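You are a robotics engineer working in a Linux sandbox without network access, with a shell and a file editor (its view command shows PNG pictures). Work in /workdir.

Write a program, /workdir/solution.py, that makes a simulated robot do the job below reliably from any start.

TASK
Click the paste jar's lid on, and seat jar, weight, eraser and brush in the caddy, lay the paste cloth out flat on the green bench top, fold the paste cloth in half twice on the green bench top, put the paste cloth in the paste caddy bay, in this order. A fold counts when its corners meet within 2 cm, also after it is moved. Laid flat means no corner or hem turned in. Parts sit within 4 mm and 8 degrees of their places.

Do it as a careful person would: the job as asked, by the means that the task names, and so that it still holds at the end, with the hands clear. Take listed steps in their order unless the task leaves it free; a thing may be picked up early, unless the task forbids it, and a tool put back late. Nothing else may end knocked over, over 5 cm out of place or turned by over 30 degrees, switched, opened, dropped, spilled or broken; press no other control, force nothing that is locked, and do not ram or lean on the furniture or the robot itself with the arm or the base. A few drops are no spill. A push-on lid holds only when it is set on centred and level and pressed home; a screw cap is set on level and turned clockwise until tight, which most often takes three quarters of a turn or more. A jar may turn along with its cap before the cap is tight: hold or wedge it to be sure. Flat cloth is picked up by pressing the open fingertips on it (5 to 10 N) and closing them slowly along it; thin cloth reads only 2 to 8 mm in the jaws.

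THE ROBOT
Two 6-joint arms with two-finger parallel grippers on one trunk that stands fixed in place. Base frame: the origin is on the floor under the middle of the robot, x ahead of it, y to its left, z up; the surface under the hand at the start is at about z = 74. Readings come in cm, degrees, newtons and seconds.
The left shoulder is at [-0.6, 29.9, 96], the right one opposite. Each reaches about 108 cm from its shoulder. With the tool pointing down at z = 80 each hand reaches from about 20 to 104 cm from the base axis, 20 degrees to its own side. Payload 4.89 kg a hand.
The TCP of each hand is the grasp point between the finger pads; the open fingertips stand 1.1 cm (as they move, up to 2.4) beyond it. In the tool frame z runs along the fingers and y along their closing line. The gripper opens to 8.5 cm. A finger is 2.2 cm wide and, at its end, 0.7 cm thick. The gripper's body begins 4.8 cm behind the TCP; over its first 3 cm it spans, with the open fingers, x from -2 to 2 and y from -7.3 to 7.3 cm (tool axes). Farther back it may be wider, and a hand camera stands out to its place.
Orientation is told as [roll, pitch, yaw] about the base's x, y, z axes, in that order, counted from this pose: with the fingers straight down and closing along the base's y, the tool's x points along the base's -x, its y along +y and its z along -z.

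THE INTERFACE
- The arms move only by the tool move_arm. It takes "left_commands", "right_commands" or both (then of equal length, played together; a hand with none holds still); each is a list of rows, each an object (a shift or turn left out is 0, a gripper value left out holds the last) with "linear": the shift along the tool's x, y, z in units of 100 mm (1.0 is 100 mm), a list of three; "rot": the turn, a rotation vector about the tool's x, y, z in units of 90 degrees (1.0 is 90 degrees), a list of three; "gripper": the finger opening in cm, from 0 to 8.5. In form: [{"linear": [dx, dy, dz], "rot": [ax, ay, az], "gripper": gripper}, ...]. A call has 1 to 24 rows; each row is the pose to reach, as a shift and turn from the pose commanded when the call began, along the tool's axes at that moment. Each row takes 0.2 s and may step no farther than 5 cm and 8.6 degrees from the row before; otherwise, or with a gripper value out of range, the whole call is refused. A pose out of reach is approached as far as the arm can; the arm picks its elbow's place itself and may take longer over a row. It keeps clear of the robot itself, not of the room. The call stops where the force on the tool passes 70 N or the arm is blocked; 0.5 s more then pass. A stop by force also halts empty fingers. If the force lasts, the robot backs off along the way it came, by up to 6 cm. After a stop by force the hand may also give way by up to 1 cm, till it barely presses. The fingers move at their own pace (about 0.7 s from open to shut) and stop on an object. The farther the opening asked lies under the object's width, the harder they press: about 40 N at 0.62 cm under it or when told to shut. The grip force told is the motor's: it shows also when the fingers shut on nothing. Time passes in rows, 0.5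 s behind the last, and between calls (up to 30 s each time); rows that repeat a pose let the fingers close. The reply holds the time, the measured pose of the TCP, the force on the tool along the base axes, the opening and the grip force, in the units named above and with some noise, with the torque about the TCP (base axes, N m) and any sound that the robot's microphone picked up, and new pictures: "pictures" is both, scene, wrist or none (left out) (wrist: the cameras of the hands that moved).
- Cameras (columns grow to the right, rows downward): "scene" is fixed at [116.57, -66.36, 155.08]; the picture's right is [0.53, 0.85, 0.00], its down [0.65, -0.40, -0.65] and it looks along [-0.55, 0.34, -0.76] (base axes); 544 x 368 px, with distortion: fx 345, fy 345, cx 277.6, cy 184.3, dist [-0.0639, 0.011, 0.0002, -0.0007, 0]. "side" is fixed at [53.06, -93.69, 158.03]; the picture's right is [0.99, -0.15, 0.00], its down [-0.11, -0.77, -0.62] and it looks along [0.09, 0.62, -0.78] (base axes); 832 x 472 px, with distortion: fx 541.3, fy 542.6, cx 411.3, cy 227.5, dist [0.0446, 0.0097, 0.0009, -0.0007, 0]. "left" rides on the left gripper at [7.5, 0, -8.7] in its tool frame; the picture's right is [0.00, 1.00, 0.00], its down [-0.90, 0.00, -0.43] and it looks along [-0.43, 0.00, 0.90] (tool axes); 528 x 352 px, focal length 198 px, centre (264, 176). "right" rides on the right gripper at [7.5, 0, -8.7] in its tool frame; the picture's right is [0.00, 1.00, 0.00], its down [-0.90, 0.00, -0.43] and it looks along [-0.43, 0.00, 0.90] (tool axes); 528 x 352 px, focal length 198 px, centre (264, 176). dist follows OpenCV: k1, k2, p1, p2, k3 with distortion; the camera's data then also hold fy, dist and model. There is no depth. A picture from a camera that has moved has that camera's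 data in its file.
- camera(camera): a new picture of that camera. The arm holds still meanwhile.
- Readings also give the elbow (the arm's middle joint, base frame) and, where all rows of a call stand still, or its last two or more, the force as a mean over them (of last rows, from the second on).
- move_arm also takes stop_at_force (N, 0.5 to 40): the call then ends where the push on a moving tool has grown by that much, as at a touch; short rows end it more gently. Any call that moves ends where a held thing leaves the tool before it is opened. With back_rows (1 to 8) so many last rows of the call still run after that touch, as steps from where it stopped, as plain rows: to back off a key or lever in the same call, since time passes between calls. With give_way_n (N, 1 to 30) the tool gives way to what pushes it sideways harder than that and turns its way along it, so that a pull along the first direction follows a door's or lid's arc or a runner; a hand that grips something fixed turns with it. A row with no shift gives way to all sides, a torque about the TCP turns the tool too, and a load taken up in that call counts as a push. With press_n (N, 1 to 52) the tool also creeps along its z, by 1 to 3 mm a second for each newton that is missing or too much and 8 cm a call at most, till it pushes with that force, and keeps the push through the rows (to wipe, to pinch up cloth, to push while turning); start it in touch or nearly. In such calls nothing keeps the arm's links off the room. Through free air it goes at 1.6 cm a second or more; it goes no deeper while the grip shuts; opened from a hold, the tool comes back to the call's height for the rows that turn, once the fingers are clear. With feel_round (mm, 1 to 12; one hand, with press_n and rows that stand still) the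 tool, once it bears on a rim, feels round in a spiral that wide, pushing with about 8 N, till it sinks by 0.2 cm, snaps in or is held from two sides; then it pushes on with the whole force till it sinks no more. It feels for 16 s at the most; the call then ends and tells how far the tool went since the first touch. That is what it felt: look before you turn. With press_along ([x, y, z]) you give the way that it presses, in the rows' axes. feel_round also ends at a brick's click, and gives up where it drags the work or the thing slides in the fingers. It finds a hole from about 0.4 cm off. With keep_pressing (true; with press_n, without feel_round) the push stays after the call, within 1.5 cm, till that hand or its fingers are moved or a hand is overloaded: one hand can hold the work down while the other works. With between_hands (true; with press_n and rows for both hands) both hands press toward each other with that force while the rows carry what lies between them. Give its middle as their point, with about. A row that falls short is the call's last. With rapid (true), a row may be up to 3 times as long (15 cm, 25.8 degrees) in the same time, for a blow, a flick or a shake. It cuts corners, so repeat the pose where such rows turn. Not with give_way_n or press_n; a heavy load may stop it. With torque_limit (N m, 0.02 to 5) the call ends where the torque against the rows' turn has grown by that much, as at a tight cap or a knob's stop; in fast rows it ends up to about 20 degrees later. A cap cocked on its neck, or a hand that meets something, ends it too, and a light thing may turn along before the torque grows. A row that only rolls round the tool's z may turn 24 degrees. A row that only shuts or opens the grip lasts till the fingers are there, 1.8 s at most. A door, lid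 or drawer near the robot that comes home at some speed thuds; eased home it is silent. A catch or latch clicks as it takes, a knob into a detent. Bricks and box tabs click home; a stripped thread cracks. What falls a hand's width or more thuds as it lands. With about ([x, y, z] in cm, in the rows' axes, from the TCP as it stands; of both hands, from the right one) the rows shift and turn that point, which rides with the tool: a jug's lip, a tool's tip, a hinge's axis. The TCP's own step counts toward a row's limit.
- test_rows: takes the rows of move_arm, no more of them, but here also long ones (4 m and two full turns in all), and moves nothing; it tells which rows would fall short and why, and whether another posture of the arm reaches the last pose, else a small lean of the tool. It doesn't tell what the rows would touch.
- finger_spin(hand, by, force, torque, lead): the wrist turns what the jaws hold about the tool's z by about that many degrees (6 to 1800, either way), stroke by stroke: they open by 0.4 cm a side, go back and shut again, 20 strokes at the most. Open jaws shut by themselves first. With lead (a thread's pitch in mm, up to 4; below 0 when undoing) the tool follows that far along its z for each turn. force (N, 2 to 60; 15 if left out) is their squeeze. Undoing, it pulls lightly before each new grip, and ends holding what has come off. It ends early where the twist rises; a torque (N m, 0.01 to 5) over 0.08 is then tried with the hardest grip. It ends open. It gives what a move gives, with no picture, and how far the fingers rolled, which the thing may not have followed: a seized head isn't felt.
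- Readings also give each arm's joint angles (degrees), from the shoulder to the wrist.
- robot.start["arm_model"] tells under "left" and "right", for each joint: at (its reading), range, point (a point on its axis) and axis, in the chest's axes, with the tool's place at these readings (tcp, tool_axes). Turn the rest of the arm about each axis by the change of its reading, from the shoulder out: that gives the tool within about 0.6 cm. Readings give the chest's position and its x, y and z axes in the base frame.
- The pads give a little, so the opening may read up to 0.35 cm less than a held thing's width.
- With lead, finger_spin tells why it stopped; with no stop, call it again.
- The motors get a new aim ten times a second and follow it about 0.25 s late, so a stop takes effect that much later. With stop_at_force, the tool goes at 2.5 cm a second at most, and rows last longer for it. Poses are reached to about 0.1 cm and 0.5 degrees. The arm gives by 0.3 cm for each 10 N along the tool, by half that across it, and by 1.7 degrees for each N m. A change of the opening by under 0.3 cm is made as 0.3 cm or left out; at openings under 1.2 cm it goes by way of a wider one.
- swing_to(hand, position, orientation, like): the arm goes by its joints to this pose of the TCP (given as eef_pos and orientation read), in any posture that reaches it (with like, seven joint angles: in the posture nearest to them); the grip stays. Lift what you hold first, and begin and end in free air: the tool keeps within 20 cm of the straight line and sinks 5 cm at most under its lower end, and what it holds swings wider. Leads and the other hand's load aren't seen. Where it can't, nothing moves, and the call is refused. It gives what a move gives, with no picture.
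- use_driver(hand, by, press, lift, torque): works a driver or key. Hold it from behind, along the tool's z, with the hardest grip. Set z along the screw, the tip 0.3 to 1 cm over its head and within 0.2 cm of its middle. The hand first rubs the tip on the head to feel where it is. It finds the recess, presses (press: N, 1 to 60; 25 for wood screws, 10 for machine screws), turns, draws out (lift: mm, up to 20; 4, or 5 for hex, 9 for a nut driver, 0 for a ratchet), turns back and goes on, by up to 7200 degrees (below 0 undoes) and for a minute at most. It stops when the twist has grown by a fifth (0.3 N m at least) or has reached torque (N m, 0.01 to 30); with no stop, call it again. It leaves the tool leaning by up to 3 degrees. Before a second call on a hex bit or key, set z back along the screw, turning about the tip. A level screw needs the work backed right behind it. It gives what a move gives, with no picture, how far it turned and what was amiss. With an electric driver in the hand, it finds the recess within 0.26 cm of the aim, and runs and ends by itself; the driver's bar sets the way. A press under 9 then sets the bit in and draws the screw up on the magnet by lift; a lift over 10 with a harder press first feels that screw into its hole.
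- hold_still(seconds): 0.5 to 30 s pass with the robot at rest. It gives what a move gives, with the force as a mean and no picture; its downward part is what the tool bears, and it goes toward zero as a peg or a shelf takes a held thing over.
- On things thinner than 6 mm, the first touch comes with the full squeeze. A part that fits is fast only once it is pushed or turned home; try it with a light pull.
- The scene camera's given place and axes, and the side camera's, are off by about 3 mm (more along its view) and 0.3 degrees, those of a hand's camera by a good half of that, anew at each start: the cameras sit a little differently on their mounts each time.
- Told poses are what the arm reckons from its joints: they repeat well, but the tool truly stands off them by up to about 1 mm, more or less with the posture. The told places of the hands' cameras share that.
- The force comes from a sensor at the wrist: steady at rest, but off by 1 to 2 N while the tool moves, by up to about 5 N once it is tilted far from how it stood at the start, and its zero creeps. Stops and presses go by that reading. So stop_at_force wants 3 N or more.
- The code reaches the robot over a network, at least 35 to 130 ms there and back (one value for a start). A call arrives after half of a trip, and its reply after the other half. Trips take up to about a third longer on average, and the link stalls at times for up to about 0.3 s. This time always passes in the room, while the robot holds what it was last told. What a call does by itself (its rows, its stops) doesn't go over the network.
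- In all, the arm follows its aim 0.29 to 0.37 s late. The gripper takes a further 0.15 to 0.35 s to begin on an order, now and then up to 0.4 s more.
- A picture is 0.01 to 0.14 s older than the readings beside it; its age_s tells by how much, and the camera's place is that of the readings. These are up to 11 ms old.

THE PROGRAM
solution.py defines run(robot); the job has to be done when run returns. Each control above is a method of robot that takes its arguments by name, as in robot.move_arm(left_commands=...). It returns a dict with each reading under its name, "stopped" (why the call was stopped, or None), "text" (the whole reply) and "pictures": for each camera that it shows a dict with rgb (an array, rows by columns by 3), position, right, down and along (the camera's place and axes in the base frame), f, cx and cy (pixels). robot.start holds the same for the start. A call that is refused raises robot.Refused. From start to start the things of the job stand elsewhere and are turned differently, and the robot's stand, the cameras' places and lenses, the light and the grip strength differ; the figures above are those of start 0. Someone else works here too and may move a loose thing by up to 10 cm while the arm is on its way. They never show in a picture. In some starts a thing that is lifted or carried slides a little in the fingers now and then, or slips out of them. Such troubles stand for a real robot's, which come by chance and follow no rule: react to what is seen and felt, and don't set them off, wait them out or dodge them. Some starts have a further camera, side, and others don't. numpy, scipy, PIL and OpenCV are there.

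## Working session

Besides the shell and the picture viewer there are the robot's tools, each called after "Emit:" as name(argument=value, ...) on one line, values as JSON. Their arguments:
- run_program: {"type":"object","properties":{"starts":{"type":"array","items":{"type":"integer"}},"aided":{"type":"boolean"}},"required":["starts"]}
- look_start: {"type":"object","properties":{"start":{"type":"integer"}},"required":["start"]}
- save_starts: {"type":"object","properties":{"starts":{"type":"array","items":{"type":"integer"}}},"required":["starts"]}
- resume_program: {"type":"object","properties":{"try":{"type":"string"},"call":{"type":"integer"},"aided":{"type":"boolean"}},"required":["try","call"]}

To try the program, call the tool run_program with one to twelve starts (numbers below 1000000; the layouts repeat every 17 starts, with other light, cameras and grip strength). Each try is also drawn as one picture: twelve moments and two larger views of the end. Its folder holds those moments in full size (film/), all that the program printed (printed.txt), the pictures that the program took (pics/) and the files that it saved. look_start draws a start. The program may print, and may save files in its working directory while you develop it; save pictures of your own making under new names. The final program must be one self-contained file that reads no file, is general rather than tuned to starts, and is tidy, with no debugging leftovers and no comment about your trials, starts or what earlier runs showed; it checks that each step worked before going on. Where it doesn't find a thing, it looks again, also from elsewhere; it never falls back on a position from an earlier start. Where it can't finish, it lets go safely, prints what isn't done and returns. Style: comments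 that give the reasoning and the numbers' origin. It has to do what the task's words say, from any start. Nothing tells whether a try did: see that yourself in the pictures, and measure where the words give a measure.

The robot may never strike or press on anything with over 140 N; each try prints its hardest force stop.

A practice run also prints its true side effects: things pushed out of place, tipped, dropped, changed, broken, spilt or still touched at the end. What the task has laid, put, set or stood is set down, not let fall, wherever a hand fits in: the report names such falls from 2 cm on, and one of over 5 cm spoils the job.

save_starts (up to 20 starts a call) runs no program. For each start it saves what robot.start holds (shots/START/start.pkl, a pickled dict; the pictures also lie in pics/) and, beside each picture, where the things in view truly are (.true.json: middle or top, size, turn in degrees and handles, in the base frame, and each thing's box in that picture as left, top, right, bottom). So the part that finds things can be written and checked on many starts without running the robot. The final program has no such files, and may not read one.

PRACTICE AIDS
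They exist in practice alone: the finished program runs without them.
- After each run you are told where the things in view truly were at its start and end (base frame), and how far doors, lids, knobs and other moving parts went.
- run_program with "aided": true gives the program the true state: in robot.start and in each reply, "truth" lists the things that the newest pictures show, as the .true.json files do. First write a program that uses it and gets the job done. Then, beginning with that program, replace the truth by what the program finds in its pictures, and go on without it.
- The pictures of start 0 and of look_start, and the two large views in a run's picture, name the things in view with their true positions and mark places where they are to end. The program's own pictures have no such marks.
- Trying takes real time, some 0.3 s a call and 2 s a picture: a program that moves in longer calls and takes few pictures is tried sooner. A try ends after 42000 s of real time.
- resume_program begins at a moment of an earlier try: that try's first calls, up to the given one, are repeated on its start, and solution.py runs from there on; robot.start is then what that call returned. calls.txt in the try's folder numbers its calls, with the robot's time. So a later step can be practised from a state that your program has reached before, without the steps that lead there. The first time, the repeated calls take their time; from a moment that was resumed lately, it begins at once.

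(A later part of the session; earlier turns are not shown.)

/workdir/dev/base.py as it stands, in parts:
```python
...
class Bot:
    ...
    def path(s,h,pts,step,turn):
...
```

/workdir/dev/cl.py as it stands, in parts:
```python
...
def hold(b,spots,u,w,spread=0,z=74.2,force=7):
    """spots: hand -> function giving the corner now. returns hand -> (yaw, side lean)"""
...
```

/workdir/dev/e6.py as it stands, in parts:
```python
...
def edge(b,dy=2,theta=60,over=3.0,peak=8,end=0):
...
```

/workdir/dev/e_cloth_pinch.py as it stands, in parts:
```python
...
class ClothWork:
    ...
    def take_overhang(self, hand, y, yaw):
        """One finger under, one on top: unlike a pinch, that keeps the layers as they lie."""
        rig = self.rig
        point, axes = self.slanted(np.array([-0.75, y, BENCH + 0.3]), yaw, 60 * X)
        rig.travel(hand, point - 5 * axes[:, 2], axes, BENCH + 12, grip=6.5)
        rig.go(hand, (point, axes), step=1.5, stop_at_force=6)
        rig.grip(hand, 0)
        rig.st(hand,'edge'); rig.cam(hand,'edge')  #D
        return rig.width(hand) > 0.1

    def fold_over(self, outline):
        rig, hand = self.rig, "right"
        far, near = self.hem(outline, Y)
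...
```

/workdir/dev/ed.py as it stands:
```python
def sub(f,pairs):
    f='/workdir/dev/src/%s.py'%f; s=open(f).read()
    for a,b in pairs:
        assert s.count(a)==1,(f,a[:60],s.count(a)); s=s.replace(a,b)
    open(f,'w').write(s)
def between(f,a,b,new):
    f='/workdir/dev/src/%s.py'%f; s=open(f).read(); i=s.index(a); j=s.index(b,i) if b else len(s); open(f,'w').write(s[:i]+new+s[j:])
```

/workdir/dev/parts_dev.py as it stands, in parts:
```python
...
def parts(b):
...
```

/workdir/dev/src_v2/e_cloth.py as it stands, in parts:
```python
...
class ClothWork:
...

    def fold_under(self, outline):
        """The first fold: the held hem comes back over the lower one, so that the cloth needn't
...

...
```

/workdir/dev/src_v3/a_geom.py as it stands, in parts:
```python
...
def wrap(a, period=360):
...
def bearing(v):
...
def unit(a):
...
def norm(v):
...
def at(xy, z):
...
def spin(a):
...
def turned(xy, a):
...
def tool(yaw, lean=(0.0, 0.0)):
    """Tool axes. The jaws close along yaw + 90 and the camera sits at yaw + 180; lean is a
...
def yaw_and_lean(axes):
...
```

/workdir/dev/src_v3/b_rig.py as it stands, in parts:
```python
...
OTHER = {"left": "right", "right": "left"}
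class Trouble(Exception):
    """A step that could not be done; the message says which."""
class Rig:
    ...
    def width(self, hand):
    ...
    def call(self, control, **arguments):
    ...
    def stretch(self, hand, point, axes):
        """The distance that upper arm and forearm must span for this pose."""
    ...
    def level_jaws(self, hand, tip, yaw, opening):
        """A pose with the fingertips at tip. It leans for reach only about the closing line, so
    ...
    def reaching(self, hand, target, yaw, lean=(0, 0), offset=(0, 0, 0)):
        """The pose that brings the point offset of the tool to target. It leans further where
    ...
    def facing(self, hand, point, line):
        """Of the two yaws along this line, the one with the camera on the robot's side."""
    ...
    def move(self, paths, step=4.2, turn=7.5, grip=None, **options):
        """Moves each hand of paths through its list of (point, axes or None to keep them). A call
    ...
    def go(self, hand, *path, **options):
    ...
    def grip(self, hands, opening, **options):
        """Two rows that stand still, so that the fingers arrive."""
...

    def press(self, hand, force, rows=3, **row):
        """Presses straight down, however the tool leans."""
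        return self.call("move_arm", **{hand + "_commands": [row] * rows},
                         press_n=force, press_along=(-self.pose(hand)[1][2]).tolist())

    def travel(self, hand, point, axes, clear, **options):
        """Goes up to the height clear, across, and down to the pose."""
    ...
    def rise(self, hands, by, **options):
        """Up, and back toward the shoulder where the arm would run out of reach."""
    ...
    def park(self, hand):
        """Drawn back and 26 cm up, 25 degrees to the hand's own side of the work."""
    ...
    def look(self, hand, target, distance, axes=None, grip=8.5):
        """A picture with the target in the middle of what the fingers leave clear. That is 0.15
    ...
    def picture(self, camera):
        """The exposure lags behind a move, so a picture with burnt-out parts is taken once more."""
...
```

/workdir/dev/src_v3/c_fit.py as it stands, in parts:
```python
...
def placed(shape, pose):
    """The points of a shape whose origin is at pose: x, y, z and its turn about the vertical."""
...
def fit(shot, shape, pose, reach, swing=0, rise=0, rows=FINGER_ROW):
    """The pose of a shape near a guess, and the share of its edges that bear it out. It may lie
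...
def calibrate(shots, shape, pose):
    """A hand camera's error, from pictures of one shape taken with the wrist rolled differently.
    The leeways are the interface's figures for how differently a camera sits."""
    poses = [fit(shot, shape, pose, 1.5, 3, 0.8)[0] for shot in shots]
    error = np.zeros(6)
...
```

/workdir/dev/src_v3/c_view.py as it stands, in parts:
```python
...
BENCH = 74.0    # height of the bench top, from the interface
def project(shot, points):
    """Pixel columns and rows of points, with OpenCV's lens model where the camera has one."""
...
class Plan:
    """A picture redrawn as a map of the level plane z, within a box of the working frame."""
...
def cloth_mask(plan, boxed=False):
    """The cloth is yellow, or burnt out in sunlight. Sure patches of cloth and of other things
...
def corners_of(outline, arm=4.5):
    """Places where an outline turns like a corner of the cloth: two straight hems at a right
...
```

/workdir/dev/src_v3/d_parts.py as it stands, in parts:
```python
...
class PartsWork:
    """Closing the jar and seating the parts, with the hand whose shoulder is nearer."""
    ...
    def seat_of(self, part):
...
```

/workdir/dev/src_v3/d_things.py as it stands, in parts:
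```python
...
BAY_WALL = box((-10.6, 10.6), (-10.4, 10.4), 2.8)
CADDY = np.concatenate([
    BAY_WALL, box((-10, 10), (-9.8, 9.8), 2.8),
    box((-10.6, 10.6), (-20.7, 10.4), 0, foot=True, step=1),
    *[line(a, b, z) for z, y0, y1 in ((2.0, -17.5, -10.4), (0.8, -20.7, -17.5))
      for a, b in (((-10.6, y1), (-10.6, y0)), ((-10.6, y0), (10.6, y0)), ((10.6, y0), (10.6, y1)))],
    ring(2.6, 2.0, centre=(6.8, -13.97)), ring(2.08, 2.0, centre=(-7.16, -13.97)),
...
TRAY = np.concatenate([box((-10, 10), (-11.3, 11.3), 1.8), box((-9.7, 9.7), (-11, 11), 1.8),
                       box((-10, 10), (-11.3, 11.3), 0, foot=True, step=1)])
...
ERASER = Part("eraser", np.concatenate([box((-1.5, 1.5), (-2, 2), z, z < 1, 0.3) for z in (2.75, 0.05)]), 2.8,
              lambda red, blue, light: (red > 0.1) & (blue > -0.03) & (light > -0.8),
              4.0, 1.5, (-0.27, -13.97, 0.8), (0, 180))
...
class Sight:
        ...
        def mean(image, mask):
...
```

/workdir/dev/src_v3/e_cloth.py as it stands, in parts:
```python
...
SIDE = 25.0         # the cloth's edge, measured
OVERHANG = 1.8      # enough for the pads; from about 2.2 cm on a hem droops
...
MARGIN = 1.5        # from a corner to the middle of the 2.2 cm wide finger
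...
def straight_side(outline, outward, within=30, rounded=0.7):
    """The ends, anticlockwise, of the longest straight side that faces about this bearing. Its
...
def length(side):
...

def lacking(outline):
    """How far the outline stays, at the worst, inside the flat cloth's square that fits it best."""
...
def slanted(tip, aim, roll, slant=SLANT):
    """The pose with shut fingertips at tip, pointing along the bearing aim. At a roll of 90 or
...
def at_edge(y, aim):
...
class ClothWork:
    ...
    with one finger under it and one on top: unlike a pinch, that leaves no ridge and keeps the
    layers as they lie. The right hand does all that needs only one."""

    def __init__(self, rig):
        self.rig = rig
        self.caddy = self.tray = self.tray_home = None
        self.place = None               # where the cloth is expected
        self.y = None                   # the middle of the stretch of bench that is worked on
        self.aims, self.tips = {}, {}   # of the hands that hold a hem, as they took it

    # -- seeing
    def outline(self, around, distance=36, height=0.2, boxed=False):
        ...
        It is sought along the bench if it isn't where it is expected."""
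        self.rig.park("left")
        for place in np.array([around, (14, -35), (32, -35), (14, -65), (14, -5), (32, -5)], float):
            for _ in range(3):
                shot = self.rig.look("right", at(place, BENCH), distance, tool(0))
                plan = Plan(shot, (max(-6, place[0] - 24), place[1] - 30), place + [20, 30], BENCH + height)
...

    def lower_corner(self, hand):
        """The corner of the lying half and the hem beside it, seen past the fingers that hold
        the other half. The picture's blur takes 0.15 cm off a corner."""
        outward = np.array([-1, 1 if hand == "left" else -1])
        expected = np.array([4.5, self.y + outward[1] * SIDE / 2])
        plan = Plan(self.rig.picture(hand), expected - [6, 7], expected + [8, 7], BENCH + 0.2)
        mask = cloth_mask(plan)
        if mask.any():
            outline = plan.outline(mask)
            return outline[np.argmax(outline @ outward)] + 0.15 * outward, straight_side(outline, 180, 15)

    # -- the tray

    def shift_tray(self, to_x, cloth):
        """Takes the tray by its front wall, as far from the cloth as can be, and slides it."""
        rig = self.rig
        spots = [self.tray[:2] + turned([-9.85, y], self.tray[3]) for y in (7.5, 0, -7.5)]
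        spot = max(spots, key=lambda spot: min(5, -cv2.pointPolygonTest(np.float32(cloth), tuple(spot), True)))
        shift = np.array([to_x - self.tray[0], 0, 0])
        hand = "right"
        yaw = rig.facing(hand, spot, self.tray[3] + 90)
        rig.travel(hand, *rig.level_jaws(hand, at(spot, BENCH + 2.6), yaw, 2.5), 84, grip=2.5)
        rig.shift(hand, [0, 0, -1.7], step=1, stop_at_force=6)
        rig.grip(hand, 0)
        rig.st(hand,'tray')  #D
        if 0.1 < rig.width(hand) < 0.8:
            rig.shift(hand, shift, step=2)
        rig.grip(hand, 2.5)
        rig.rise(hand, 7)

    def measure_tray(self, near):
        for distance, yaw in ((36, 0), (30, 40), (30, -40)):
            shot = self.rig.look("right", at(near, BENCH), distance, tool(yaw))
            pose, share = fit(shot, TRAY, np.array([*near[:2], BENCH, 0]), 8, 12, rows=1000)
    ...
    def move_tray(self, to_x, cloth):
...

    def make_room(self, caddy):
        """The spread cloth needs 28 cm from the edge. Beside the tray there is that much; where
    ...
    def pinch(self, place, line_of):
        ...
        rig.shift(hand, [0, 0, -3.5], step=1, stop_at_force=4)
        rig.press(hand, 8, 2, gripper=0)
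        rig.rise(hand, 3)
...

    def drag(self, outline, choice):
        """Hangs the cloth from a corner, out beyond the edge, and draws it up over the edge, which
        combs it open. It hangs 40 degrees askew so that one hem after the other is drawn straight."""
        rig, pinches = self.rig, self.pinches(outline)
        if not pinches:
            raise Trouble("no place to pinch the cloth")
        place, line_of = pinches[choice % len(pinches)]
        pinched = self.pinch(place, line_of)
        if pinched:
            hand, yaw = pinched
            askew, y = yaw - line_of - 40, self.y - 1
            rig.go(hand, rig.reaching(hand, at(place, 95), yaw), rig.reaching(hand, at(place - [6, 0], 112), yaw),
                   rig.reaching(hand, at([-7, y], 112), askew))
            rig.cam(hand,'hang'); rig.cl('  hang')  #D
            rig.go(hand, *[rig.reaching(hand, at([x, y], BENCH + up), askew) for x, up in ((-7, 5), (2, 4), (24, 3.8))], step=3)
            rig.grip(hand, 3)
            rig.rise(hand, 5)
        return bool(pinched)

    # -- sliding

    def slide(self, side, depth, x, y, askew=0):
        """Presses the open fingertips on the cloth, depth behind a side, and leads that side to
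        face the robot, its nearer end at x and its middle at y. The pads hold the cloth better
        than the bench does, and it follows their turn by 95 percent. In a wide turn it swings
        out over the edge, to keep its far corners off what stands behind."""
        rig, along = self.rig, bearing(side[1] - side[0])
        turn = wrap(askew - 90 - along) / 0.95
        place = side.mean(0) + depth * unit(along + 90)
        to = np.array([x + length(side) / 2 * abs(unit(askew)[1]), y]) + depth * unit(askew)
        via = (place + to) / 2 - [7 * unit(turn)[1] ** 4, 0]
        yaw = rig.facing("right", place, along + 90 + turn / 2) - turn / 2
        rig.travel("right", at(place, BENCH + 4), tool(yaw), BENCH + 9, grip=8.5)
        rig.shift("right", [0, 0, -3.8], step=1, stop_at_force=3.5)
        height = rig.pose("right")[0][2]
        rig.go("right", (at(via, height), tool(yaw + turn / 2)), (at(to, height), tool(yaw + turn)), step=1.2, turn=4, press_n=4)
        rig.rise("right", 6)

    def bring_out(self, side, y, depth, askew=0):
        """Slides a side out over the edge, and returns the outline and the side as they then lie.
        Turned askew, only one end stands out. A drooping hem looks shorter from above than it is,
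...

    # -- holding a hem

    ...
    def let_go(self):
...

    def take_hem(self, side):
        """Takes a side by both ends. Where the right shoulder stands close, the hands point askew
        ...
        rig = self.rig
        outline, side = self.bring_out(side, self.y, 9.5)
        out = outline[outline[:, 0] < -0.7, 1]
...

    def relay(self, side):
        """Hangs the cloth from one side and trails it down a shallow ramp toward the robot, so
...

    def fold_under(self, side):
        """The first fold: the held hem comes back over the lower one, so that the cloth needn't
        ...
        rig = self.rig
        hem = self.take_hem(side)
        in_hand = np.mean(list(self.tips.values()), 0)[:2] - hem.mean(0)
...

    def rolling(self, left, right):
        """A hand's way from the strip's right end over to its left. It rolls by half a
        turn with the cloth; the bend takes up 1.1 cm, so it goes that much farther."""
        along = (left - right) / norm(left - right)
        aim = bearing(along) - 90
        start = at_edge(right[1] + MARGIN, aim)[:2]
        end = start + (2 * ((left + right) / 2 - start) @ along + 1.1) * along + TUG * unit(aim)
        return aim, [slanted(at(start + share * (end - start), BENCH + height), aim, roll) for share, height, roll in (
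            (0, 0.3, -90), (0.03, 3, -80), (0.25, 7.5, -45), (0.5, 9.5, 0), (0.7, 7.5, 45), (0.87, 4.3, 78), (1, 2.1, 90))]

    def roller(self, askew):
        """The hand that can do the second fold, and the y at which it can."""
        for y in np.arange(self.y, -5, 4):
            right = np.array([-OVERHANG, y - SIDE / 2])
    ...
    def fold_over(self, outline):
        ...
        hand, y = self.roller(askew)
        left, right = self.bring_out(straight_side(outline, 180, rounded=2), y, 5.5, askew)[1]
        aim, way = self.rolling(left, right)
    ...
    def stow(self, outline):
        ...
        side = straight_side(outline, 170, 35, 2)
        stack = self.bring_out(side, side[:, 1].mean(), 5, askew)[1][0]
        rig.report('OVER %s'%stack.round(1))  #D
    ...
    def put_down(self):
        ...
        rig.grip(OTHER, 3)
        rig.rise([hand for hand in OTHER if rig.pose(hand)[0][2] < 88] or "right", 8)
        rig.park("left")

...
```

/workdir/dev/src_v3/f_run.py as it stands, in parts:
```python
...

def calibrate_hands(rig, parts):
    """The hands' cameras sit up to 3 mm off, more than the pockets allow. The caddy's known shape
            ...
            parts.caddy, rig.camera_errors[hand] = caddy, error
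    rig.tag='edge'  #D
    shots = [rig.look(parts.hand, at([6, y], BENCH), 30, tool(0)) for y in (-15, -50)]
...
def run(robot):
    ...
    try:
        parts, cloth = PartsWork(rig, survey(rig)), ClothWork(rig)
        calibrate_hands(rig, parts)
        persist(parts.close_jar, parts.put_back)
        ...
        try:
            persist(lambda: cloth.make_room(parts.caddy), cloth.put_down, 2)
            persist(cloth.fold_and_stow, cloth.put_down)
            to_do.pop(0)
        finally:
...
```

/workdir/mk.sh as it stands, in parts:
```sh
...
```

```bash
cd /workdir; cat dev/e_fold2.py; grep -h "ARC\|FOLD2" runs/026_start*/log.txt | cut -c1-200 | head -40; cat dev/brief.py
```

```text
def exp_fold2(w,hand,left,right):
    rig=w.rig
    if getattr(w,'done_exp',0): return
    w.done_exp=1
    along=(left-right)/norm(left-right); aim=bearing(along)-90; start=at_edge(right[1]+MARGIN,aim)[:2]
    end=start+(2*((left+right)/2-start)@along+1.1)*along+TUG*unit(aim)
    P=lambda share,h,roll,inw=0,sl=60:slanted(at(start+share*(end-start)+inw*unit(aim),BENCH+h),aim,roll,sl)
    V={'base':[(.25,7.5,-45),(.5,9.5,0),(.7,7.5,45),(.87,4.3,78),(1,2.1,90),(1.04,2.1,90,.5),(1.08,2.1,90,1)],
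       'low':[(.25,5.5,-45),(.5,7,0),(.7,5.5,45),(.87,3.5,78),(1,2.1,90)],
       'high':[(.25,8.5,-45),(.5,11,0),(.7,9.5,45),(.87,7,78),(1,4.6,90),(1,4.6,112),(1,2.1,90)],
       'in':[(.25,7.5,-45,2),(.5,9.5,0,3.5),(.7,7.5,45,3.5),(.87,4.3,78,2.5),(1,2.1,90)],
       'out':[(.25,7.5,-45,-1.5),(.5,9.5,0,-2.5),(.7,7.5,45,-2.5),(.87,4.3,78,-1.5),(1,2.1,90)],
       'early':[(.25,7.5,-20),(.5,9.5,50),(.7,7.5,90),(.87,4.3,100),(1,2.1,90)]}
    names=list(V); k=startno()%6; names=names[k:]+names[:k]
    def state():
        rig.cam(hand,'arc_%s'%name); C=rig.corners(); o=np.argsort(np.linalg.norm(C[:,:2]-left,axis=1)) if not idx else None
        if not idx: idx.extend(o)
        lo,up=C[idx[:2]].mean(0),C[idx[2:]].mean(0); return np.array([*turned(lo[:2]-left,-aim),*turned(up[:2]-lo[:2],-aim),up[2]-74]).round(1)
    idx=[]
    for name in names:
        out=[state()]; S=[(.03,3,-80)]+V[name]
        rig.go(hand,P(*S[0]),step=1.4)
        for s in S[1:]: rig.go(hand,P(*s),step=1.4); out.append(state())
        log('ARC',name,*[str(o.tolist()).replace(', ',' ') for o in out])
        rig.go(hand,*[P(*s) for s in [(.87,4.3,78),(.7,7.5,45),(.5,9.5,0),(.25,7.5,-45),(.03,3,-80),(0,.6,-90)]],step=1.7)
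    name='end'; log('ARC end',state().tolist())
ARC base [0.2 -0.4 0.7 -25.4 0.8] [0.6 0.5 0.9 -19.9 8.5] [1.0 1.6 0.7 -14.2 11.0] [1.1 1.7 0.6 -8.7 8.5] [1.1 1.7 0.3 -4.4 4.8] [1.0 1.8 0.4 -1.4 2.4] [1.0 1.9 0.9 -0.5 2.4] [1.0 2.1 1.5 0.2 2.4]
ARC low [-0.5 -0.2 1.5 -25.3 1.0] [0.4 1.4 1.1 -20.7 6.5] [0.7 2.1 1.0 -14.7 8.4] [0.7 2.1 1.0 -9.1 6.5] [0.8 2.2 0.7 -5.0 3.9] [0.7 2.3 0.7 -1.8 2.5]
ARC high [-0.8 -0.3 1.8 -25.2 1.0] [-0.4 0.4 1.9 -19.7 9.5] [-0.0 1.6 1.7 -14.2 12.3] [-0.0 1.6 1.8 -8.6 10.5] [-0.0 1.6 1.5 -4.3 7.6] [-0.0 1.6 1.5 -1.3 4.9] [-0.0 1.6 1.3 -1.2 4.6] [-0.0 1.6 1.5 -1.
ARC in [-1.5 -0.6 2.4 -24.9 1.0] [-1.4 -0.5 5.0 -18.7 8.5] [-1.4 -0.5 6.7 -12.1 10.8] [-1.4 -0.5 6.6 -6.5 8.5] [-1.4 -0.5 5.5 -2.1 4.8] [-1.5 -0.5 3.0 0.9 2.4]
ARC out [-1.6 -0.9 2.5 -24.6 1.0] [-1.4 -0.3 1.4 -18.9 8.5] [-0.8 1.2 0.1 -13.8 10.7] [-0.9 1.3 0.1 -8.3 8.5] [-0.9 1.3 0.9 -4.0 4.9] [-0.8 1.4 2.4 -0.9 2.3]
ARC early [-2.0 -0.8 3.0 -25.0 1.0] [-1.8 -0.2 3.5 -18.8 8.9] [-1.8 -0.1 3.3 -11.6 10.5] [-1.8 -0.1 3.1 -6.6 7.8] [-1.8 -0.1 3.1 -2.6 4.4] [-1.9 -0.1 3.4 0.5 2.4]
ARC end [-2.2, -0.7, 3.1, -25.0, 1.0]
FOLD2 [13.5 15.4] | 4.5 [  4.9 -10. ] [[-1.9 -0.1 0.1] [1.8 0.0 0.5] [2.3 0.1 0.4] [-2.2 0.0 0.2]] 0.27
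ARC early [0.4 -0.4 -0.1 -25.5 1.0] [1.0 0.7 0.2 -19.7 9.4] [1.1 0.8 0.1 -12.1 11.0] [1.1 0.8 -0.3 -7.1 8.1] [1.1 0.8 -0.3 -3.1 4.8] [1.1 1.1 -0.1 -0.1 2.8]
ARC base [-0.0 -0.4 0.4 -25.4 1.3] [0.1 -0.0 0.9 -19.5 9.0] [0.2 0.6 1.1 -13.1 11.5] [0.2 0.6 0.9 -7.4 9.0] [0.2 0.6 0.8 -2.8 5.2] [0.1 0.8 0.8 0.1 2.7] [0.1 0.8 1.3 0.9 2.8] [0.1 1.0 1.8 1.8 2.8]
ARC low [-0.8 -0.4 1.1 -25.4 1.2] [-0.8 -0.4 1.9 -19.1 7.0] [-0.7 0.2 2.0 -12.7 8.8] [-0.7 0.2 1.9 -6.9 7.1] [-0.7 0.3 1.7 -2.5 4.5] [-0.7 0.3 1.7 0.6 2.7]
ARC high [-1.2 -0.5 1.6 -25.2 1.2] [-1.1 0.0 2.1 -19.4 10.0] [-0.9 0.7 2.3 -13.2 12.8] [-0.9 0.7 2.1 -7.4 11.0] [-0.9 0.7 1.8 -3.0 8.0] [-0.9 0.7 1.9 0.2 5.3] [-0.9 0.7 1.6 -0.0 4.8] [-0.9 0.7 1.9 0.1
ARC in [-1.7 -0.6 2.0 -25.2 1.2] [-1.7 -0.6 4.7 -18.9 9.0] [-1.7 -0.6 6.6 -11.9 11.5] [-1.7 -0.6 6.4 -6.1 9.0] [-1.7 -0.6 5.1 -1.7 5.2] [-1.7 -0.6 2.7 1.4 2.8]
ARC out [-1.8 -0.6 2.1 -25.1 1.3] [-1.5 0.3 1.0 -19.8 9.0] [-1.0 1.6 -0.1 -14.1 11.5] [-1.0 1.6 -0.2 -8.3 9.0] [-1.0 1.6 0.6 -3.9 5.2] [-1.0 1.7 1.9 -0.7 2.8]
ARC end [-2.1, -0.7, 2.4, -25.0, 1.2]
FOLD2 [13.4 15. ] | 3.3 [  3.7 -10.4] [[-1.5 -0.6 0.1] [1.6 0.4 0.5] [1.4 0.6 0.3] [-1.6 -0.3 0.6]] 0.28
ARC in [0.4 -0.6 0.1 -25.4 0.8] [0.5 -0.4 2.7 -19.0 8.8] [0.5 -0.4 4.5 -12.0 11.0] [0.5 -0.4 4.3 -6.4 8.7] [0.5 -0.4 3.2 -1.8 4.9] [-1.0 0.6 2.0 0.4 2.4]
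ARC out [-1.9 -0.7 2.3 -25.2 1.0] [-1.7 0.1 1.3 -19.6 8.7] [-1.3 1.0 0.4 -13.4 11.2] [-1.3 1.1 0.1 -7.8 8.7] [-1.3 1.1 0.9 -3.3 5.0] [-1.0 2.1 2.0 -1.2 2.4]
ARC early [-2.9 -1.0 3.4 -25.0 1.1] [-2.8 -0.5 4.2 -18.4 9.2] [-2.7 -0.2 4.0 -11.1 10.7] [-2.7 -0.2 3.6 -5.9 7.8] [-2.8 -0.2 3.6 -1.9 4.5] [-2.8 -0.1 3.9 1.1 2.4]
ARC base [-3.3 -1.2 3.9 -24.9 1.0] [-3.3 -1.2 4.6 -18.4 8.8] [-3.3 -1.2 4.9 -11.4 11.3] [-3.3 -1.2 4.7 -5.5 8.8] [-3.3 -1.2 4.4 -1.0 4.9] [-3.4 -1.1 4.5 2.0 2.4] [-3.4 -1.1 5.0 3.1 2.5] [-3.3 -0.7 5.4
ARC low [-3.6 -1.3 4.0 -24.7 1.0] [-3.6 -1.2 4.7 -18.3 6.8] [-3.6 -1.2 5.1 -11.2 8.7] [-3.6 -1.2 5.0 -5.5 6.8] [-3.6 -1.2 4.7 -1.0 4.1] [-3.8 -1.0 4.8 1.9 2.5]
ARC high [-3.9 -1.4 4.4 -24.5 1.0] [-3.9 -1.3 5.1 -18.2 9.8] [-3.9 -1.0 5.4 -11.6 12.7] [-3.9 -0.9 5.4 -5.8 10.7] [-3.9 -0.9 5.1 -1.3 7.7] [-3.9 -1.0 5.0 1.9 5.0] [-3.9 -1.0 4.7 1.8 4.5] [-3.9 -1.0 5.
ARC end [-4.1, -1.5, 4.6, -24.5, 1.0]
FOLD2 [13.9 16.8] | 6.7 [  3.7 -13.5] [[-3.0 -0.7 0.8] [-3.1 -0.8 0.1] [2.7 0.8 0.5] [3.4 0.6 0.1]] 0.28
ARC high [0.9 -0.2 0.1 -25.4 0.7] [1.4 1.0 0.2 -20.2 10.0] [1.9 2.0 0.3 -14.1 12.8] [1.9 2.0 0.1 -8.3 10.8] [1.9 2.1 -0.3 -4.1 7.7] [1.9 2.1 -0.3 -1.0 4.8] [1.9 2.1 -0.7 -1.2 4.2] [1.9 2.1 -0.5 -1.0 2
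ARC in [0.2 -0.3 0.8 -25.1 1.0] [0.2 -0.3 3.6 -18.9 8.9] [0.2 -0.3 5.4 -11.9 11.3] [0.2 -0.3 5.2 -6.1 8.8] [0.2 -0.3 4.0 -1.7 5.0] [0.1 -0.2 1.3 1.3 2.3]
ARC out [0.0 -0.6 0.9 -25.0 0.9] [0.3 0.0 -0.2 -19.1 8.9] [0.9 1.5 -1.3 -13.7 11.2] [0.9 1.5 -1.4 -7.8 8.9] [0.9 1.5 -0.9 -3.4 4.9] [0.9 1.6 0.7 -0.5 2.5]
ARC early [-0.6 -0.6 1.5 -24.8 1.0] [-0.6 -0.6 2.5 -17.9 9.2] [-0.5 -0.4 2.2 -10.6 10.8] [-0.5 -0.4 1.9 -5.4 7.8] [-0.5 -0.3 1.8 -1.8 4.3] [-0.6 -0.2 2.1 1.4 2.3]
ARC base [-0.8 -0.6 1.8 -24.8 1.0] [-0.8 -0.6 2.5 -18.5 8.8] [-0.7 -0.2 2.7 -11.9 11.3] [-0.7 -0.2 2.7 -6.2 8.8] [-0.7 -0.2 2.3 -1.8 4.9] [-0.7 -0.1 2.3 1.2 2.3] [-0.7 -0.0 2.8 2.0 2.5] [-0.5 0.7 3.0 
ARC low [-1.0 -0.7 1.9 -24.8 1.1] [-0.9 -0.7 2.5 -18.5 6.8] [-0.9 -0.7 3.0 -11.6 8.8] [-0.9 -0.7 3.0 -5.7 6.8] [-0.9 -0.6 2.6 -1.4 4.1] [-1.0 -0.6 2.5 1.7 2.5]
ARC end [-1.0, -0.7, 2.0, -24.7, 1.1]
FOLD2 [13.7 15.3] | 3.9 [  5.1 -10.2] [[-0.4 -0.7 0.3] [-2.3 -0.2 0.1] [1.3 1.0 1.1] [1.3 -0.0 0.6]] 0.26
ARC high [0.4 -0.4 0.2 -25.4 0.7] [0.5 0.0 0.8 -19.4 9.7] [0.9 1.1 0.7 -13.5 12.6] [0.9 1.3 0.6 -8.0 10.7] [0.9 1.3 0.4 -3.5 7.5] [0.9 1.3 0.3 -0.3 4.9] [0.9 1.3 -0.0 -0.5 4.5] [0.9 1.3 0.2 -0.4 2.5]
ARC in [-0.4 -0.3 1.0 -25.4 0.9] [-0.4 -0.3 3.6 -19.1 8.7] [-0.4 -0.3 5.4 -12.1 11.0] [-0.4 -0.3 5.3 -6.4 8.7] [-0.4 -0.3 4.1 -2.0 4.9] [-1.3 0.3 2.5 0.7 2.4]
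ARC out [-1.7 -0.5 2.4 -25.2 0.9] [-1.3 0.5 1.1 -19.8 8.7] [-1.1 1.2 0.1 -13.6 11.0] [-1.0 1.3 -0.0 -8.0 8.6] [-1.0 1.4 0.7 -3.6 4.9] [-1.0 1.4 2.1 -0.4 2.4]
ARC early [-2.1 -0.6 2.7 -25.1 0.9] [-1.9 -0.1 3.3 -18.7 9.0] [-1.9 0.2 3.2 -11.6 10.6] [-1.9 0.2 2.8 -6.4 7.8] [-1.9 0.2 2.8 -2.5 4.4] [-1.9 0.3 3.1 0.6 2.5]
ARC base [-2.4 -0.7 3.0 -25.0 0.9] [-2.3 -0.4 3.6 -19.0 8.7] [-2.2 -0.2 3.8 -12.2 11.0] [-2.2 -0.2 3.8 -6.4 8.6] [-2.3 -0.2 3.5 -2.0 4.9] [-2.4 0.2 3.6 0.7 2.4] [-2.1 1.2 3.8 0.6 2.4] [-1.6 2.5 3.8 0.
ARC low [-2.9 -0.7 3.5 -25.0 0.9] [-2.9 -0.5 4.1 -18.8 6.7] [-2.8 -0.2 4.4 -12.1 8.5] [-2.8 -0.2 4.3 -6.5 6.6] [-2.8 -0.2 4.1 -2.0 4.1] [-2.9 -0.1 4.0 1.0 2.4]
ARC end [-3.1, -0.8, 3.8, -24.9, 0.9]
FOLD2 [13.5 15.9] | 4.0 [  4.  -18.1] [[-1.7 -0.2 0.5] [-2.1 -0.0 0.3] [1.9 0.1 0.9] [1.9 0.1 0.3]] 0.29
"""one line per start: the course of the cloth phase"""
import sys,glob,re
for d in sorted(glob.glob('/workdir/runs/%s_start*'%sys.argv[1]),key=lambda d:int(d.split('start')[1])):
    out=[]; n=int(d.split('start')[1])
    for l in open(d+'/log.txt'):
        w=l.split()
        if not w: continue
        if w[0]=='LAID': out.append('%s/%s'%(w[2][1:] if w[2][0]=='0' else w[2],w[4]))
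        elif w[0]=='pinch': out.append('D' if float(w[-1])>.1 else 'd')
        elif w[0]=='out': out.append('o' if w[1]=='True' else 'i')
        elif w[0]=='far': out.append('RELAY')
        elif w[0] in('half','bite'): out.append(w[0][0])
        elif w[0]=='FOLD1': out.append('F1')
        elif w[0] in('FOLD2','OVER','BAY'): out.append('%s=%s'%(w[0],l.split('|')[1].split()[0] if '|' in l else ''))
        elif w[0] in('TROUBLE','ABORT','STOP'): out.append('<%s>'%' '.join(w[1:])[:48])
        elif w[0]=='OFF': out.append('<OFF>')
        elif w[0]=='Traceback': out.append('CRASH')
        elif w[0]=='END': out.append('t=%s real=%s'%(w[1],w[-1]))
    print(n,'L%d'%(n%17),*out)
```

```bash
cd /workdir; cat > /tmp/ed1.py <<'E'
import sys; sys.path.insert(0,'/workdir/dev')
from ed import *
sub('e_cloth',[
('''def lacking(outline):''','''def centre_of(outline):
    moments = cv2.moments(np.float32(outline))
    return np.array([moments["m10"], moments["m01"]]) / moments["m00"]


def best_side(outline):
    """The side to hang a cloth from: a long one, as it is likely to be a hem, but none longer than
    a hem can be. A quarter turn to bring it to the front counts as much as 3 cm less length."""
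    def merit(side):
        turn = wrap(bearing(side[1] - side[0]) + 90)
        return min(length(side), SIDE - 1) - abs(turn) / 30 - 15 * (length(side) > SIDE + 1.5)

    return max((straight_side(outline, facing, 22) for facing in range(0, 360, 45)), key=merit)


def lacking(outline):'''),
('''    layers as they lie. The right hand does all that needs only one."""

    def __init__(self, rig):
        self.rig = rig
        self.caddy = self.tray = self.tray_home = None
        self.place = None               # where the cloth is expected
        self.y = None                   # the middle of the stretch of bench that is worked on
        self.aims, self.tips = {}, {}   # of the hands that hold a hem, as they took it
''','''    layers as they lie."""

    def __init__(self, rig, hand, caddy):
        self.rig, self.caddy = rig, caddy
        self.hand = hand                # for all that needs only one
        self.y = caddy[1] - 20.7 - 2 - SIDE / 2     # the work's middle: the spread cloth clears the caddy by 2 cm
        self.tray = self.tray_home = None
        self.place = at([caddy[0], self.y], 0)[:2]  # where the cloth is expected
        self.aims, self.tips = {}, {}   # of the hands that hold a hem, as they took it
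        self.widest = self.idle = 0     # the share of the cloth that came open, and the tries since
'''),
('''        self.rig.park("left")
        for place in''','''        self.rig.park(OTHER[self.hand])
        for place in'''),
('''self.rig.look("right", at(place, BENCH), distance, tool(0))''','''self.rig.look(self.hand, at(place, BENCH), distance, tool(0))'''),
('''self.rig.look("right", at(near, BENCH), distance, tool(yaw))''','''self.rig.look(self.hand, at(near, BENCH), distance, tool(yaw))'''),
])
between('e_cloth','    def lower_corner','    # -- the tray','''    def lower_corner(self, hand):
        """The corner of the lying half as seen past the fingers that hold the other half, and
        whether it is clear of their slanting outline in the picture. Blur takes 0.15 cm off it."""
        outward = np.array([-1, 1 if hand == "left" else -1])
        expected = np.array([4.5, self.y + outward[1] * SIDE / 2])
        shot = self.rig.picture(hand)
        plan = Plan(shot, expected - [6, 7], expected + [8, 7], BENCH + 0.2)
        mask = cloth_mask(plan)
        if not mask.any():
            return expected * np.nan, False
        outline = plan.outline(mask)
        corner = outline[np.argmax(outline @ outward)] + 0.15 * outward
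        column, row = project(shot, at(corner, BENCH + 0.2))
        return corner, row < 186 + 0.62 * abs(column - shot["cx"])

''')
between('e_cloth','    def shift_tray','    def measure_tray','''    def shift_tray(self, to_x, cloth):
        """Takes the tray by its front wall, as far from the cloth as can be, and slides it."""
        rig, hand = self.rig, self.hand
        spots = [self.tray[:2] + turned([-9.85, y], self.tray[3]) for y in (7.5, 0, -7.5)]
        spot = max(spots, key=lambda spot: min(5, -cv2.pointPolygonTest(np.float32(cloth), tuple(spot), True)))
        shift = np.array([to_x - self.tray[0], 0, 0])
        ahead = np.maximum(shift, 0)    # the lean has to do for the far end of the way
        point, axes = rig.level_jaws(hand, at(spot, BENCH + 2.6) + ahead, rig.facing(hand, spot, self.tray[3] + 90), 2.5)
        rig.travel(hand, point - ahead, axes, 84, grip=2.5)
        rig.shift(hand, [0, 0, -1.7], step=1, stop_at_force=6)
        rig.grip(hand, 0)
        rig.st(hand,'tray')  #D
        if 0.1 < rig.width(hand) < 0.8:
            rig.shift(hand, shift, step=2)
        rig.grip(hand, 2.5)
        rig.rise(hand, 7)

''')
between('e_cloth','    def make_room','    def drag','''    def make_room(self):
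        """The spread cloth needs 28.5 cm from the edge, so the tray is pushed back for the while."""
        self.rig.tag='tray'  #D
        cloth = self.outline(self.place, 36, 0.6, boxed=True)
        self.measure_tray(self.place if self.tray is None else self.tray)
        if self.tray_home is None:
            self.tray_home = self.tray
        self.move_tray(39.7, cloth)
        self.place = self.tray[:2]

    def return_tray(self):
        if self.tray_home is not None:
            self.rig.park(OTHER[self.hand])
            self.measure_tray(self.tray)
            self.move_tray(self.tray_home[0], self.caddy[None, :2])

    # -- opening the heap

    def pinches(self, outline):
        """Places and closing lines for a pinch, the best first: 4 cm in from what looks like a
        corner, else in the heap's middle. The jaws must not come down on or astride a wall."""
        walls = np.concatenate([placed(TRAY, self.tray), placed(BAY_WALL, self.caddy)])[:, :2]
        corners = sorted(corners_of(outline), key=lambda corner: corner[0] + 0.02 * corner[1][0])
        options = [(point + 4 * unit(diagonal - 18), diagonal - 18) for _, point, diagonal in corners]
        options += [(centre_of(outline), line_of) for line_of in (90, 45, 0)]
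        return [(place, line_of) for place, line_of in options if place[0] > 3 and self.pincher(place, line_of) and
                (np.abs(turned(walls - place, -line_of)) - [3.3, 1.2]).max(1).min() > 0]

    def pincher(self, place, line_of):
        """The hand, yaw and pose that suit a pinch best, if any can also do the drag after it."""
        rig, options = self.rig, []
        for hand in OTHER:
            for yaw in (line_of + 90, line_of - 90):
                pose = rig.level_jaws(hand, at(place, BENCH + 3), yaw, 5)
                hung = rig.reaching(hand, at([-7, self.y], 112), yaw - line_of - 40)
                rolls = abs(rig.roll(hand, *pose)), abs(rig.roll(hand, *hung))
                lean = norm(yaw_and_lean(pose[1])[1])
                if max(rolls) < 168 and rig.stretch(hand, *pose) < rig.SPAN:
                    options.append((lean + 0.03 * sum(rolls), (hand, yaw, pose)))
        return min(options, key=lambda option: option[0], default=(0, None))[1]

    def pinch(self, hand, pose):
        """Presses the tips, 5 cm apart, on the cloth and shuts them. Tells whether they hold."""
        rig = self.rig
        rig.park(OTHER[hand])
        rig.travel(hand, *pose, 85, grip=5)
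        rig.shift(hand, [0, 0, -3.5], step=1, stop_at_force=4)
        rig.press(hand, 8, 2, gripper=0)
        rig.rise(hand, 3)
        rig.st(hand,'pinch')  #D
        if rig.width(hand) < 0.1:
            rig.grip(hand, 5)
            return False
        return True

''')
between('e_cloth','    def drag','    # -- holding a hem','''    def drag(self, outline, choice):
        """Hangs the cloth from a corner, out beyond the edge, and draws it up over the edge, which
        combs it open. It hangs 40 degrees askew so that one hem after the other is drawn straight."""
        rig, pinches = self.rig, self.pinches(outline)
        if not pinches:
            raise Trouble("there is no place to pinch the cloth")
        place, line_of = pinches[choice % len(pinches)]
        hand, yaw, pose = self.pincher(place, line_of)
        if not self.pinch(hand, pose):
            return False
        askew, y = yaw - line_of - 40, self.y - 1
        rig.go(hand, rig.reaching(hand, at(place, 95), yaw), rig.reaching(hand, at(place - [6, 0], 112), yaw),
               rig.reaching(hand, at([-7, y], 112), askew))
        rig.go(hand, *[rig.reaching(hand, at([x, y], BENCH + up), askew) for x, up in ((-7, 5), (2, 4), (24, 3.8))], step=3)
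        rig.grip(hand, 3)
        rig.rise(hand, 5)
        return True

    # -- sliding

    def slide(self, place, line_of, to, turn=0):
        """Presses the open fingertips on the cloth, along a line through place, and leads it. The
        wrist gives way at first, so that both tips bear though the cloth is thicker under one. It
        follows their turn by 95 percent. In a wide turn it swings out over the edge, to keep its
        far corners off what stands behind."""
        rig, hand, turn = self.rig, self.hand, turn / 0.95
        via = (place + to) / 2
        via[0] -= np.clip(via[0] - 5.5, 0, 7 * unit(turn)[1] ** 4)
        yaw = rig.facing(hand, place, line_of + 90 + turn / 2) - turn / 2
        rig.travel(hand, at(place, BENCH + 4), tool(yaw), BENCH + 9, grip=8.5)
        rig.shift(hand, [0, 0, -3.8], step=1, stop_at_force=3.5)
        rig.press(hand, 14, 8, give_way_n=1)
        point, axes = rig.pose(hand)
        log('  level',(point-at(place,BENCH)).round(2),yaw_and_lean(axes)[1].round(1),'turn',round(turn))  #D
        rig.go(hand, (point + at(via - place, 0), spin(turn / 2) @ axes), (point + at(to - place, 0), spin(turn) @ axes),
               step=1.2, turn=4, press_n=6)
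        rig.rise(hand, 6)

    def bring_out(self, outline, side, y, askew=0, rough=False):
        """Slides a side out over the edge, and returns the outline and the side as they then lie.
        Turned askew, only one end stands out. A drooping hem looks shorter from above than it is,
        so the last slide always starts from on the bench, where the hem can be measured. A rough
        side may never lie true; in the end it will do if enough of it overhangs."""
        whole = length(side)
        for slides in range(7):
            middle, along = side.mean(0), bearing(side[1] - side[0])
            turn = wrap(askew - 90 - along)
            ready = side[:, 0].min() > 0.2 and abs(turn) < 20
            # The fingers press a little this side of the centre: cloth buckles where it is pushed.
            lever = np.maximum(0.8 * turned(centre_of(outline) - middle, -along), [-99, 4])
            target = [(-OVERHANG if ready else 1.5) + length(side) / 2 * abs(unit(askew)[1]), y]
            to, part = target + turned(lever, along + turn), np.clip(turn, -100, 100)
            self.slide(middle + turned(lever, along), along, to, part)
            self.rig.tag='out'  #D
            outline = self.outline(to, 36 if lever[1] > 7 else 28)
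            side = straight_side(outline, along - 90 + part, 20, 2)
            self.rig.cl('out %s %s'%(ready,side.round(1).tolist()))  #D
            if length(side) < 0.7 * whole:
                break
            ends = side[:, 0] if askew == 0 else side[:, 0].min()
            out = outline[outline[:, 0] < -1, 1]
            if ready and (np.abs(ends + OVERHANG).max() < 0.7 or rough and slides > 2 and out.size and np.ptp(out) > 16):
                return outline, side
        raise Trouble("the cloth does not slide as it should")

''')
sub('e_cloth',[
('''    def take_hem(self, side):''','''    def take_hem(self, outline, side, rough=False):'''),
('''self.bring_out(side, self.y, 9.5)''','''self.bring_out(outline, side, self.y, rough=rough)'''),
('''self.bring_out(straight_side(outline, 180, rounded=2), y, 5.5, askew)[1]''','''self.bring_out(outline, straight_side(outline, 180, rounded=2), y, askew)[1]'''),
('''self.bring_out(side, side[:, 1].mean(), 5, askew)''','''self.bring_out(outline, side, side[:, 1].mean(), askew)'''),
('''    def fold_under(self, side):''','''    def fold_under(self, outline):'''),
('''        hem = self.take_hem(side)''','''        hem = self.take_hem(outline, best_side(outline))'''),
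('''        rig.rise([hand for hand in OTHER if rig.pose(hand)[0][2] < 88] or "right", 8)
        rig.park("left")''','''        rig.rise([hand for hand in OTHER if rig.pose(hand)[0][2] < 88] or self.hand, 8)
        rig.park(OTHER[self.hand])'''),
])
between('e_cloth','    def relay','    def fold_under','''    def farthest(self, height):
        """How far in the two hands can take the hem at this height, up to 25 cm."""
        return next(x for x in np.arange(25, -5, -0.5)
                    if all(self.rig.stretch(hand, *pose) < self.rig.SPAN for hand, pose in self.held_at(x, height).items()))

    def relay(self, outline, side, mostly_open):
        """Hangs the cloth from one side and lays it anew. If a single layer is held, it is trailed
        down a shallow ramp toward the robot, so that the lower hem grazes the bench instead of
        rolling under; the ramp starts just over the hanging length of 23.2 cm. A cloth that hangs
        shorter would end on the floor that way, and is combed up over the edge instead."""
        rig = self.rig
        self.take_hem(outline, side, rough=True)
        if mostly_open and max(rig.width(hand) for hand in OTHER) < 0.25:
            far = self.farthest(25)
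            log('far',far)  #D
            rig.move(self.paths([(1, 4), (9, 16), (far, 26)]), step=4)
            rig.move(self.paths([(far, 23.7), (far - 6, 21), (far - 10, 18.3), (far - 17, 11), (min(1, far - 22), 4), (-4, 1)]), step=1.7)
        else:
            far = min(24, self.farthest(3.5))
            log('comb',far)  #D
            rig.move(self.paths([(2, 8), (-2, 18), (-4.5, 27), (-4.5, 14), (3, 7), (far, 3.5)]), step=3)
        self.let_go()

    def pull_in(self, outline):
        """Draws a cloth that hangs over the edge onto the bench, as far as the room allows. It is
        led by its far part, as it buckles where it is pushed."""
        far = outline[:, 0].max()
        band = outline[np.abs(outline[:, 0] - far + 4.5) < 1, 1]
        place = np.array([max(far - 4.5, 2), (band.min() + band.max()) / 2])
        self.slide(place, 90, place + [28.3 - far, self.y - centre_of(outline)[1]])

    def flatten(self):
        """Opens the cloth until its outline is the full square, well inside the bench top, and
        returns that outline. It is hung from its best side and laid anew as long as that opens it
        further. A heap, or a cloth that stays doubled, is pinched up and combed over the edge."""
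        misses = pulls = 0
        for _ in range(40):
            self.rig.tag='laid'  #D
            boxed = self.place[0] > 27
            outline = self.outline(self.place, 36, 0.6 if boxed else 0.2, boxed)
            self.place, side = centre_of(outline), best_side(outline)
            area, inside = cv2.contourArea(np.float32(outline)) / SIDE ** 2, outline[:, 0].min() > 1.1
            self.rig.cl('LAID area %.2f lack %.1f side %.1f idle %d'%(area,lacking(outline),length(side),self.idle))  #D
            if area > self.widest + 0.04:
                self.widest, self.idle = area, 0
            if inside and lacking(outline) < 1:
                self.widest = self.idle = 0
                return outline
            if pulls and not inside and outline[:, 0].max() < 27:
                pulls -= 1
                self.pull_in(outline)
            elif boxed or length(side) < 17 or self.idle >= (2 if area < 0.65 else 4):
                self.widest = self.idle = pulls = 0
                if not self.drag(outline, misses // 2):
                    misses, self.idle, self.widest = misses + 1, 4, 1
                    continue
            else:
                self.idle, pulls = self.idle + 1, 3
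                self.relay(outline, side, area > 0.6)
            self.place, misses = np.array([13, self.y]), 0
        raise Trouble("the cloth does not come flat")

    def lay_half(self):
        """Lifts the held cloth clear, lets it hang before the edge and draws half of it up onto
        the bench. Returns the middle and the turn of the hem that then lies there."""
        rig, stops = self.rig, ((10, 5.3), (7.5, 4.2), (5.5, 3.4))
        for _ in range(3):
            rig.move(self.paths([(2, 8), (-2, 17), (-4.5, 26), (-4.5, 19)]), step=3.5)
            rig.move(self.paths([(7, 18), (16, 14), (17.5, 10.5), (13, 7)]), step=1.7)
            for stop in stops:
                rig.move(self.paths([stop]), step=1.7)
                rig.tag='half'  #D
                (left, left_clear), (right, right_clear) = self.lower_corner("left"), self.lower_corner("right")
                rig.cl('half %s %s %s %s'%(left.round(1),left_clear,right.round(1),right_clear))  #D
                if abs(norm(left - right) - SIDE - 0.4) < 1 and (left_clear and right_clear or stop == stops[-1]):
                    return (left + right) / 2, bearing(left - right) - 90
        raise Trouble("the lower half does not lie straight")

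''')
between('e_cloth','    def rolling','    def roller','''    def rolling(self, left, right):
        """A hand's way from the strip's right end over to its left. It rolls by half a turn, ahead
        of the cloth, and bows 1.2 cm inward: so the lower layer is not dragged along. The bend
        takes up 0.9 cm, so the hand goes that much farther."""
        along = (left - right) / norm(left - right)
        aim = bearing(along) - 90
        start = at_edge(right[1] + MARGIN, aim)[:2]
        end = start + (2 * ((left + right) / 2 - start) @ along + 0.9) * along + 0.2 * unit(aim)
        return aim, [slanted(at(start + share * (end - start) + inward * unit(aim), BENCH + height), aim, roll)
                     for share, height, inward, roll in ((0, 0.3, 0, -90), (0.03, 3, 0, -80), (0.25, 7.5, 0.8, -20), (0.5, 9.5, 1.2, 50),
                                                         (0.7, 7.5, 0.9, 90), (0.87, 4.3, 0, 100), (1, 2.1, 0, 90))]

''')
sub('f_run',[
('''        parts, cloth = PartsWork(rig, survey(rig)), ClothWork(rig)
        calibrate_hands(rig, parts)''','''        parts = PartsWork(rig, survey(rig))
        calibrate_hand(rig, parts)'''),
('''        try:
            persist(lambda: cloth.make_room(parts.caddy), cloth.put_down, 2)
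            persist(cloth.fold_and_stow, cloth.put_down)''','''        cloth = ClothWork(rig, parts.hand, parts.caddy)
        try:
            persist(cloth.make_room, cloth.put_down, 2)
            persist(cloth.fold_and_stow, cloth.put_down, 10)'''),
])
between('f_run','def calibrate_hands','    rig.tag=\'edge\'','''def calibrate_hand(rig, parts):
    """A hand's camera sits up to 3 mm off, more than the pockets allow. The caddy's known shape
    shows its error; the edge is then measured again from close by."""
    rig.tag='cal'  #D
    hand, target = parts.hand, parts.seat_of(ERASER)[:3] + [0, 0, 1]
    rig.park(OTHER[hand])
    shots = [rig.look(hand, target, 21, tool(rig.outward(hand, target) + roll)) for roll in (-70, 0, 70)]
    caddy, share, error = calibrate(shots, CADDY, parts.caddy)
    rig.err('caddy',caddy,share); log('cam',hand,error.round(2))  #D
    if share > 0.65:
        parts.caddy, rig.camera_errors[hand] = caddy, error
''')
sub('c_fit',[('fit(shot, shape, pose, 1.5, 3, 0.8)','fit(shot, shape, pose, 2.5, 3, 0.8)')])
sub('b_rig',[('''    def press(self, hand, force, rows=3, **row):
        """Presses straight down, however the tool leans."""
        return self.call("move_arm", **{hand + "_commands": [row] * rows},
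                         press_n=force, press_along=(-self.pose(hand)[1][2]).tolist())''',
'''    def press(self, hand, force, rows=3, grip=None, **options):
        """Presses straight down, however the tool leans."""
        options[hand + "_commands"] = [{} if grip is None else {"gripper": grip}] * rows
        return self.call("move_arm", press_n=force, press_along=(-self.pose(hand)[1][2]).tolist(), **options)''')])
sub('e_cloth',[('rig.press(hand, 8, 2, gripper=0)','rig.press(hand, 8, 2, grip=0)')])
E
python3 /tmp/ed1.py; ./mk.sh; cat dev/t_survey.py
```

```text
import sys,time; sys.path.insert(0,'dev')
from data import *
import json
from multiprocessing import Pool
G=lib('a_geom','c_view','c_fit','d_things'); globals().update(G)
def one(s):
    S=pickle.load(open('shots/%d/start.pkl'%s,'rb')); T=[t for f in glob.glob('shots/%d/**/*.true.json'%s,recursive=True) for j in [json.load(open(f))] for t in (j if isinstance(j,list) else j.get('things',[])) if t['name']=='paste caddy bay'][0]; o=[s]
    for c in ('scene','side','left','right'):
        if c in S['pictures']:
            p={k:(np.asarray(v) if isinstance(v,list) else v) for k,v in S['pictures'][c].items()}
            try: pose,q=find_caddy(p); e=norm(pose[:2]-T['top'][:2]); o.append('%s %.2f%s'%(c[:2],q,'' if e<1.5 else '!'))
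            except Exception as x: o.append(c[:2]+' ERR')
    return ' '.join(map(str,o))
if __name__=='__main__': print(' | '.join(Pool(4).map(one,range(300,339))))
```

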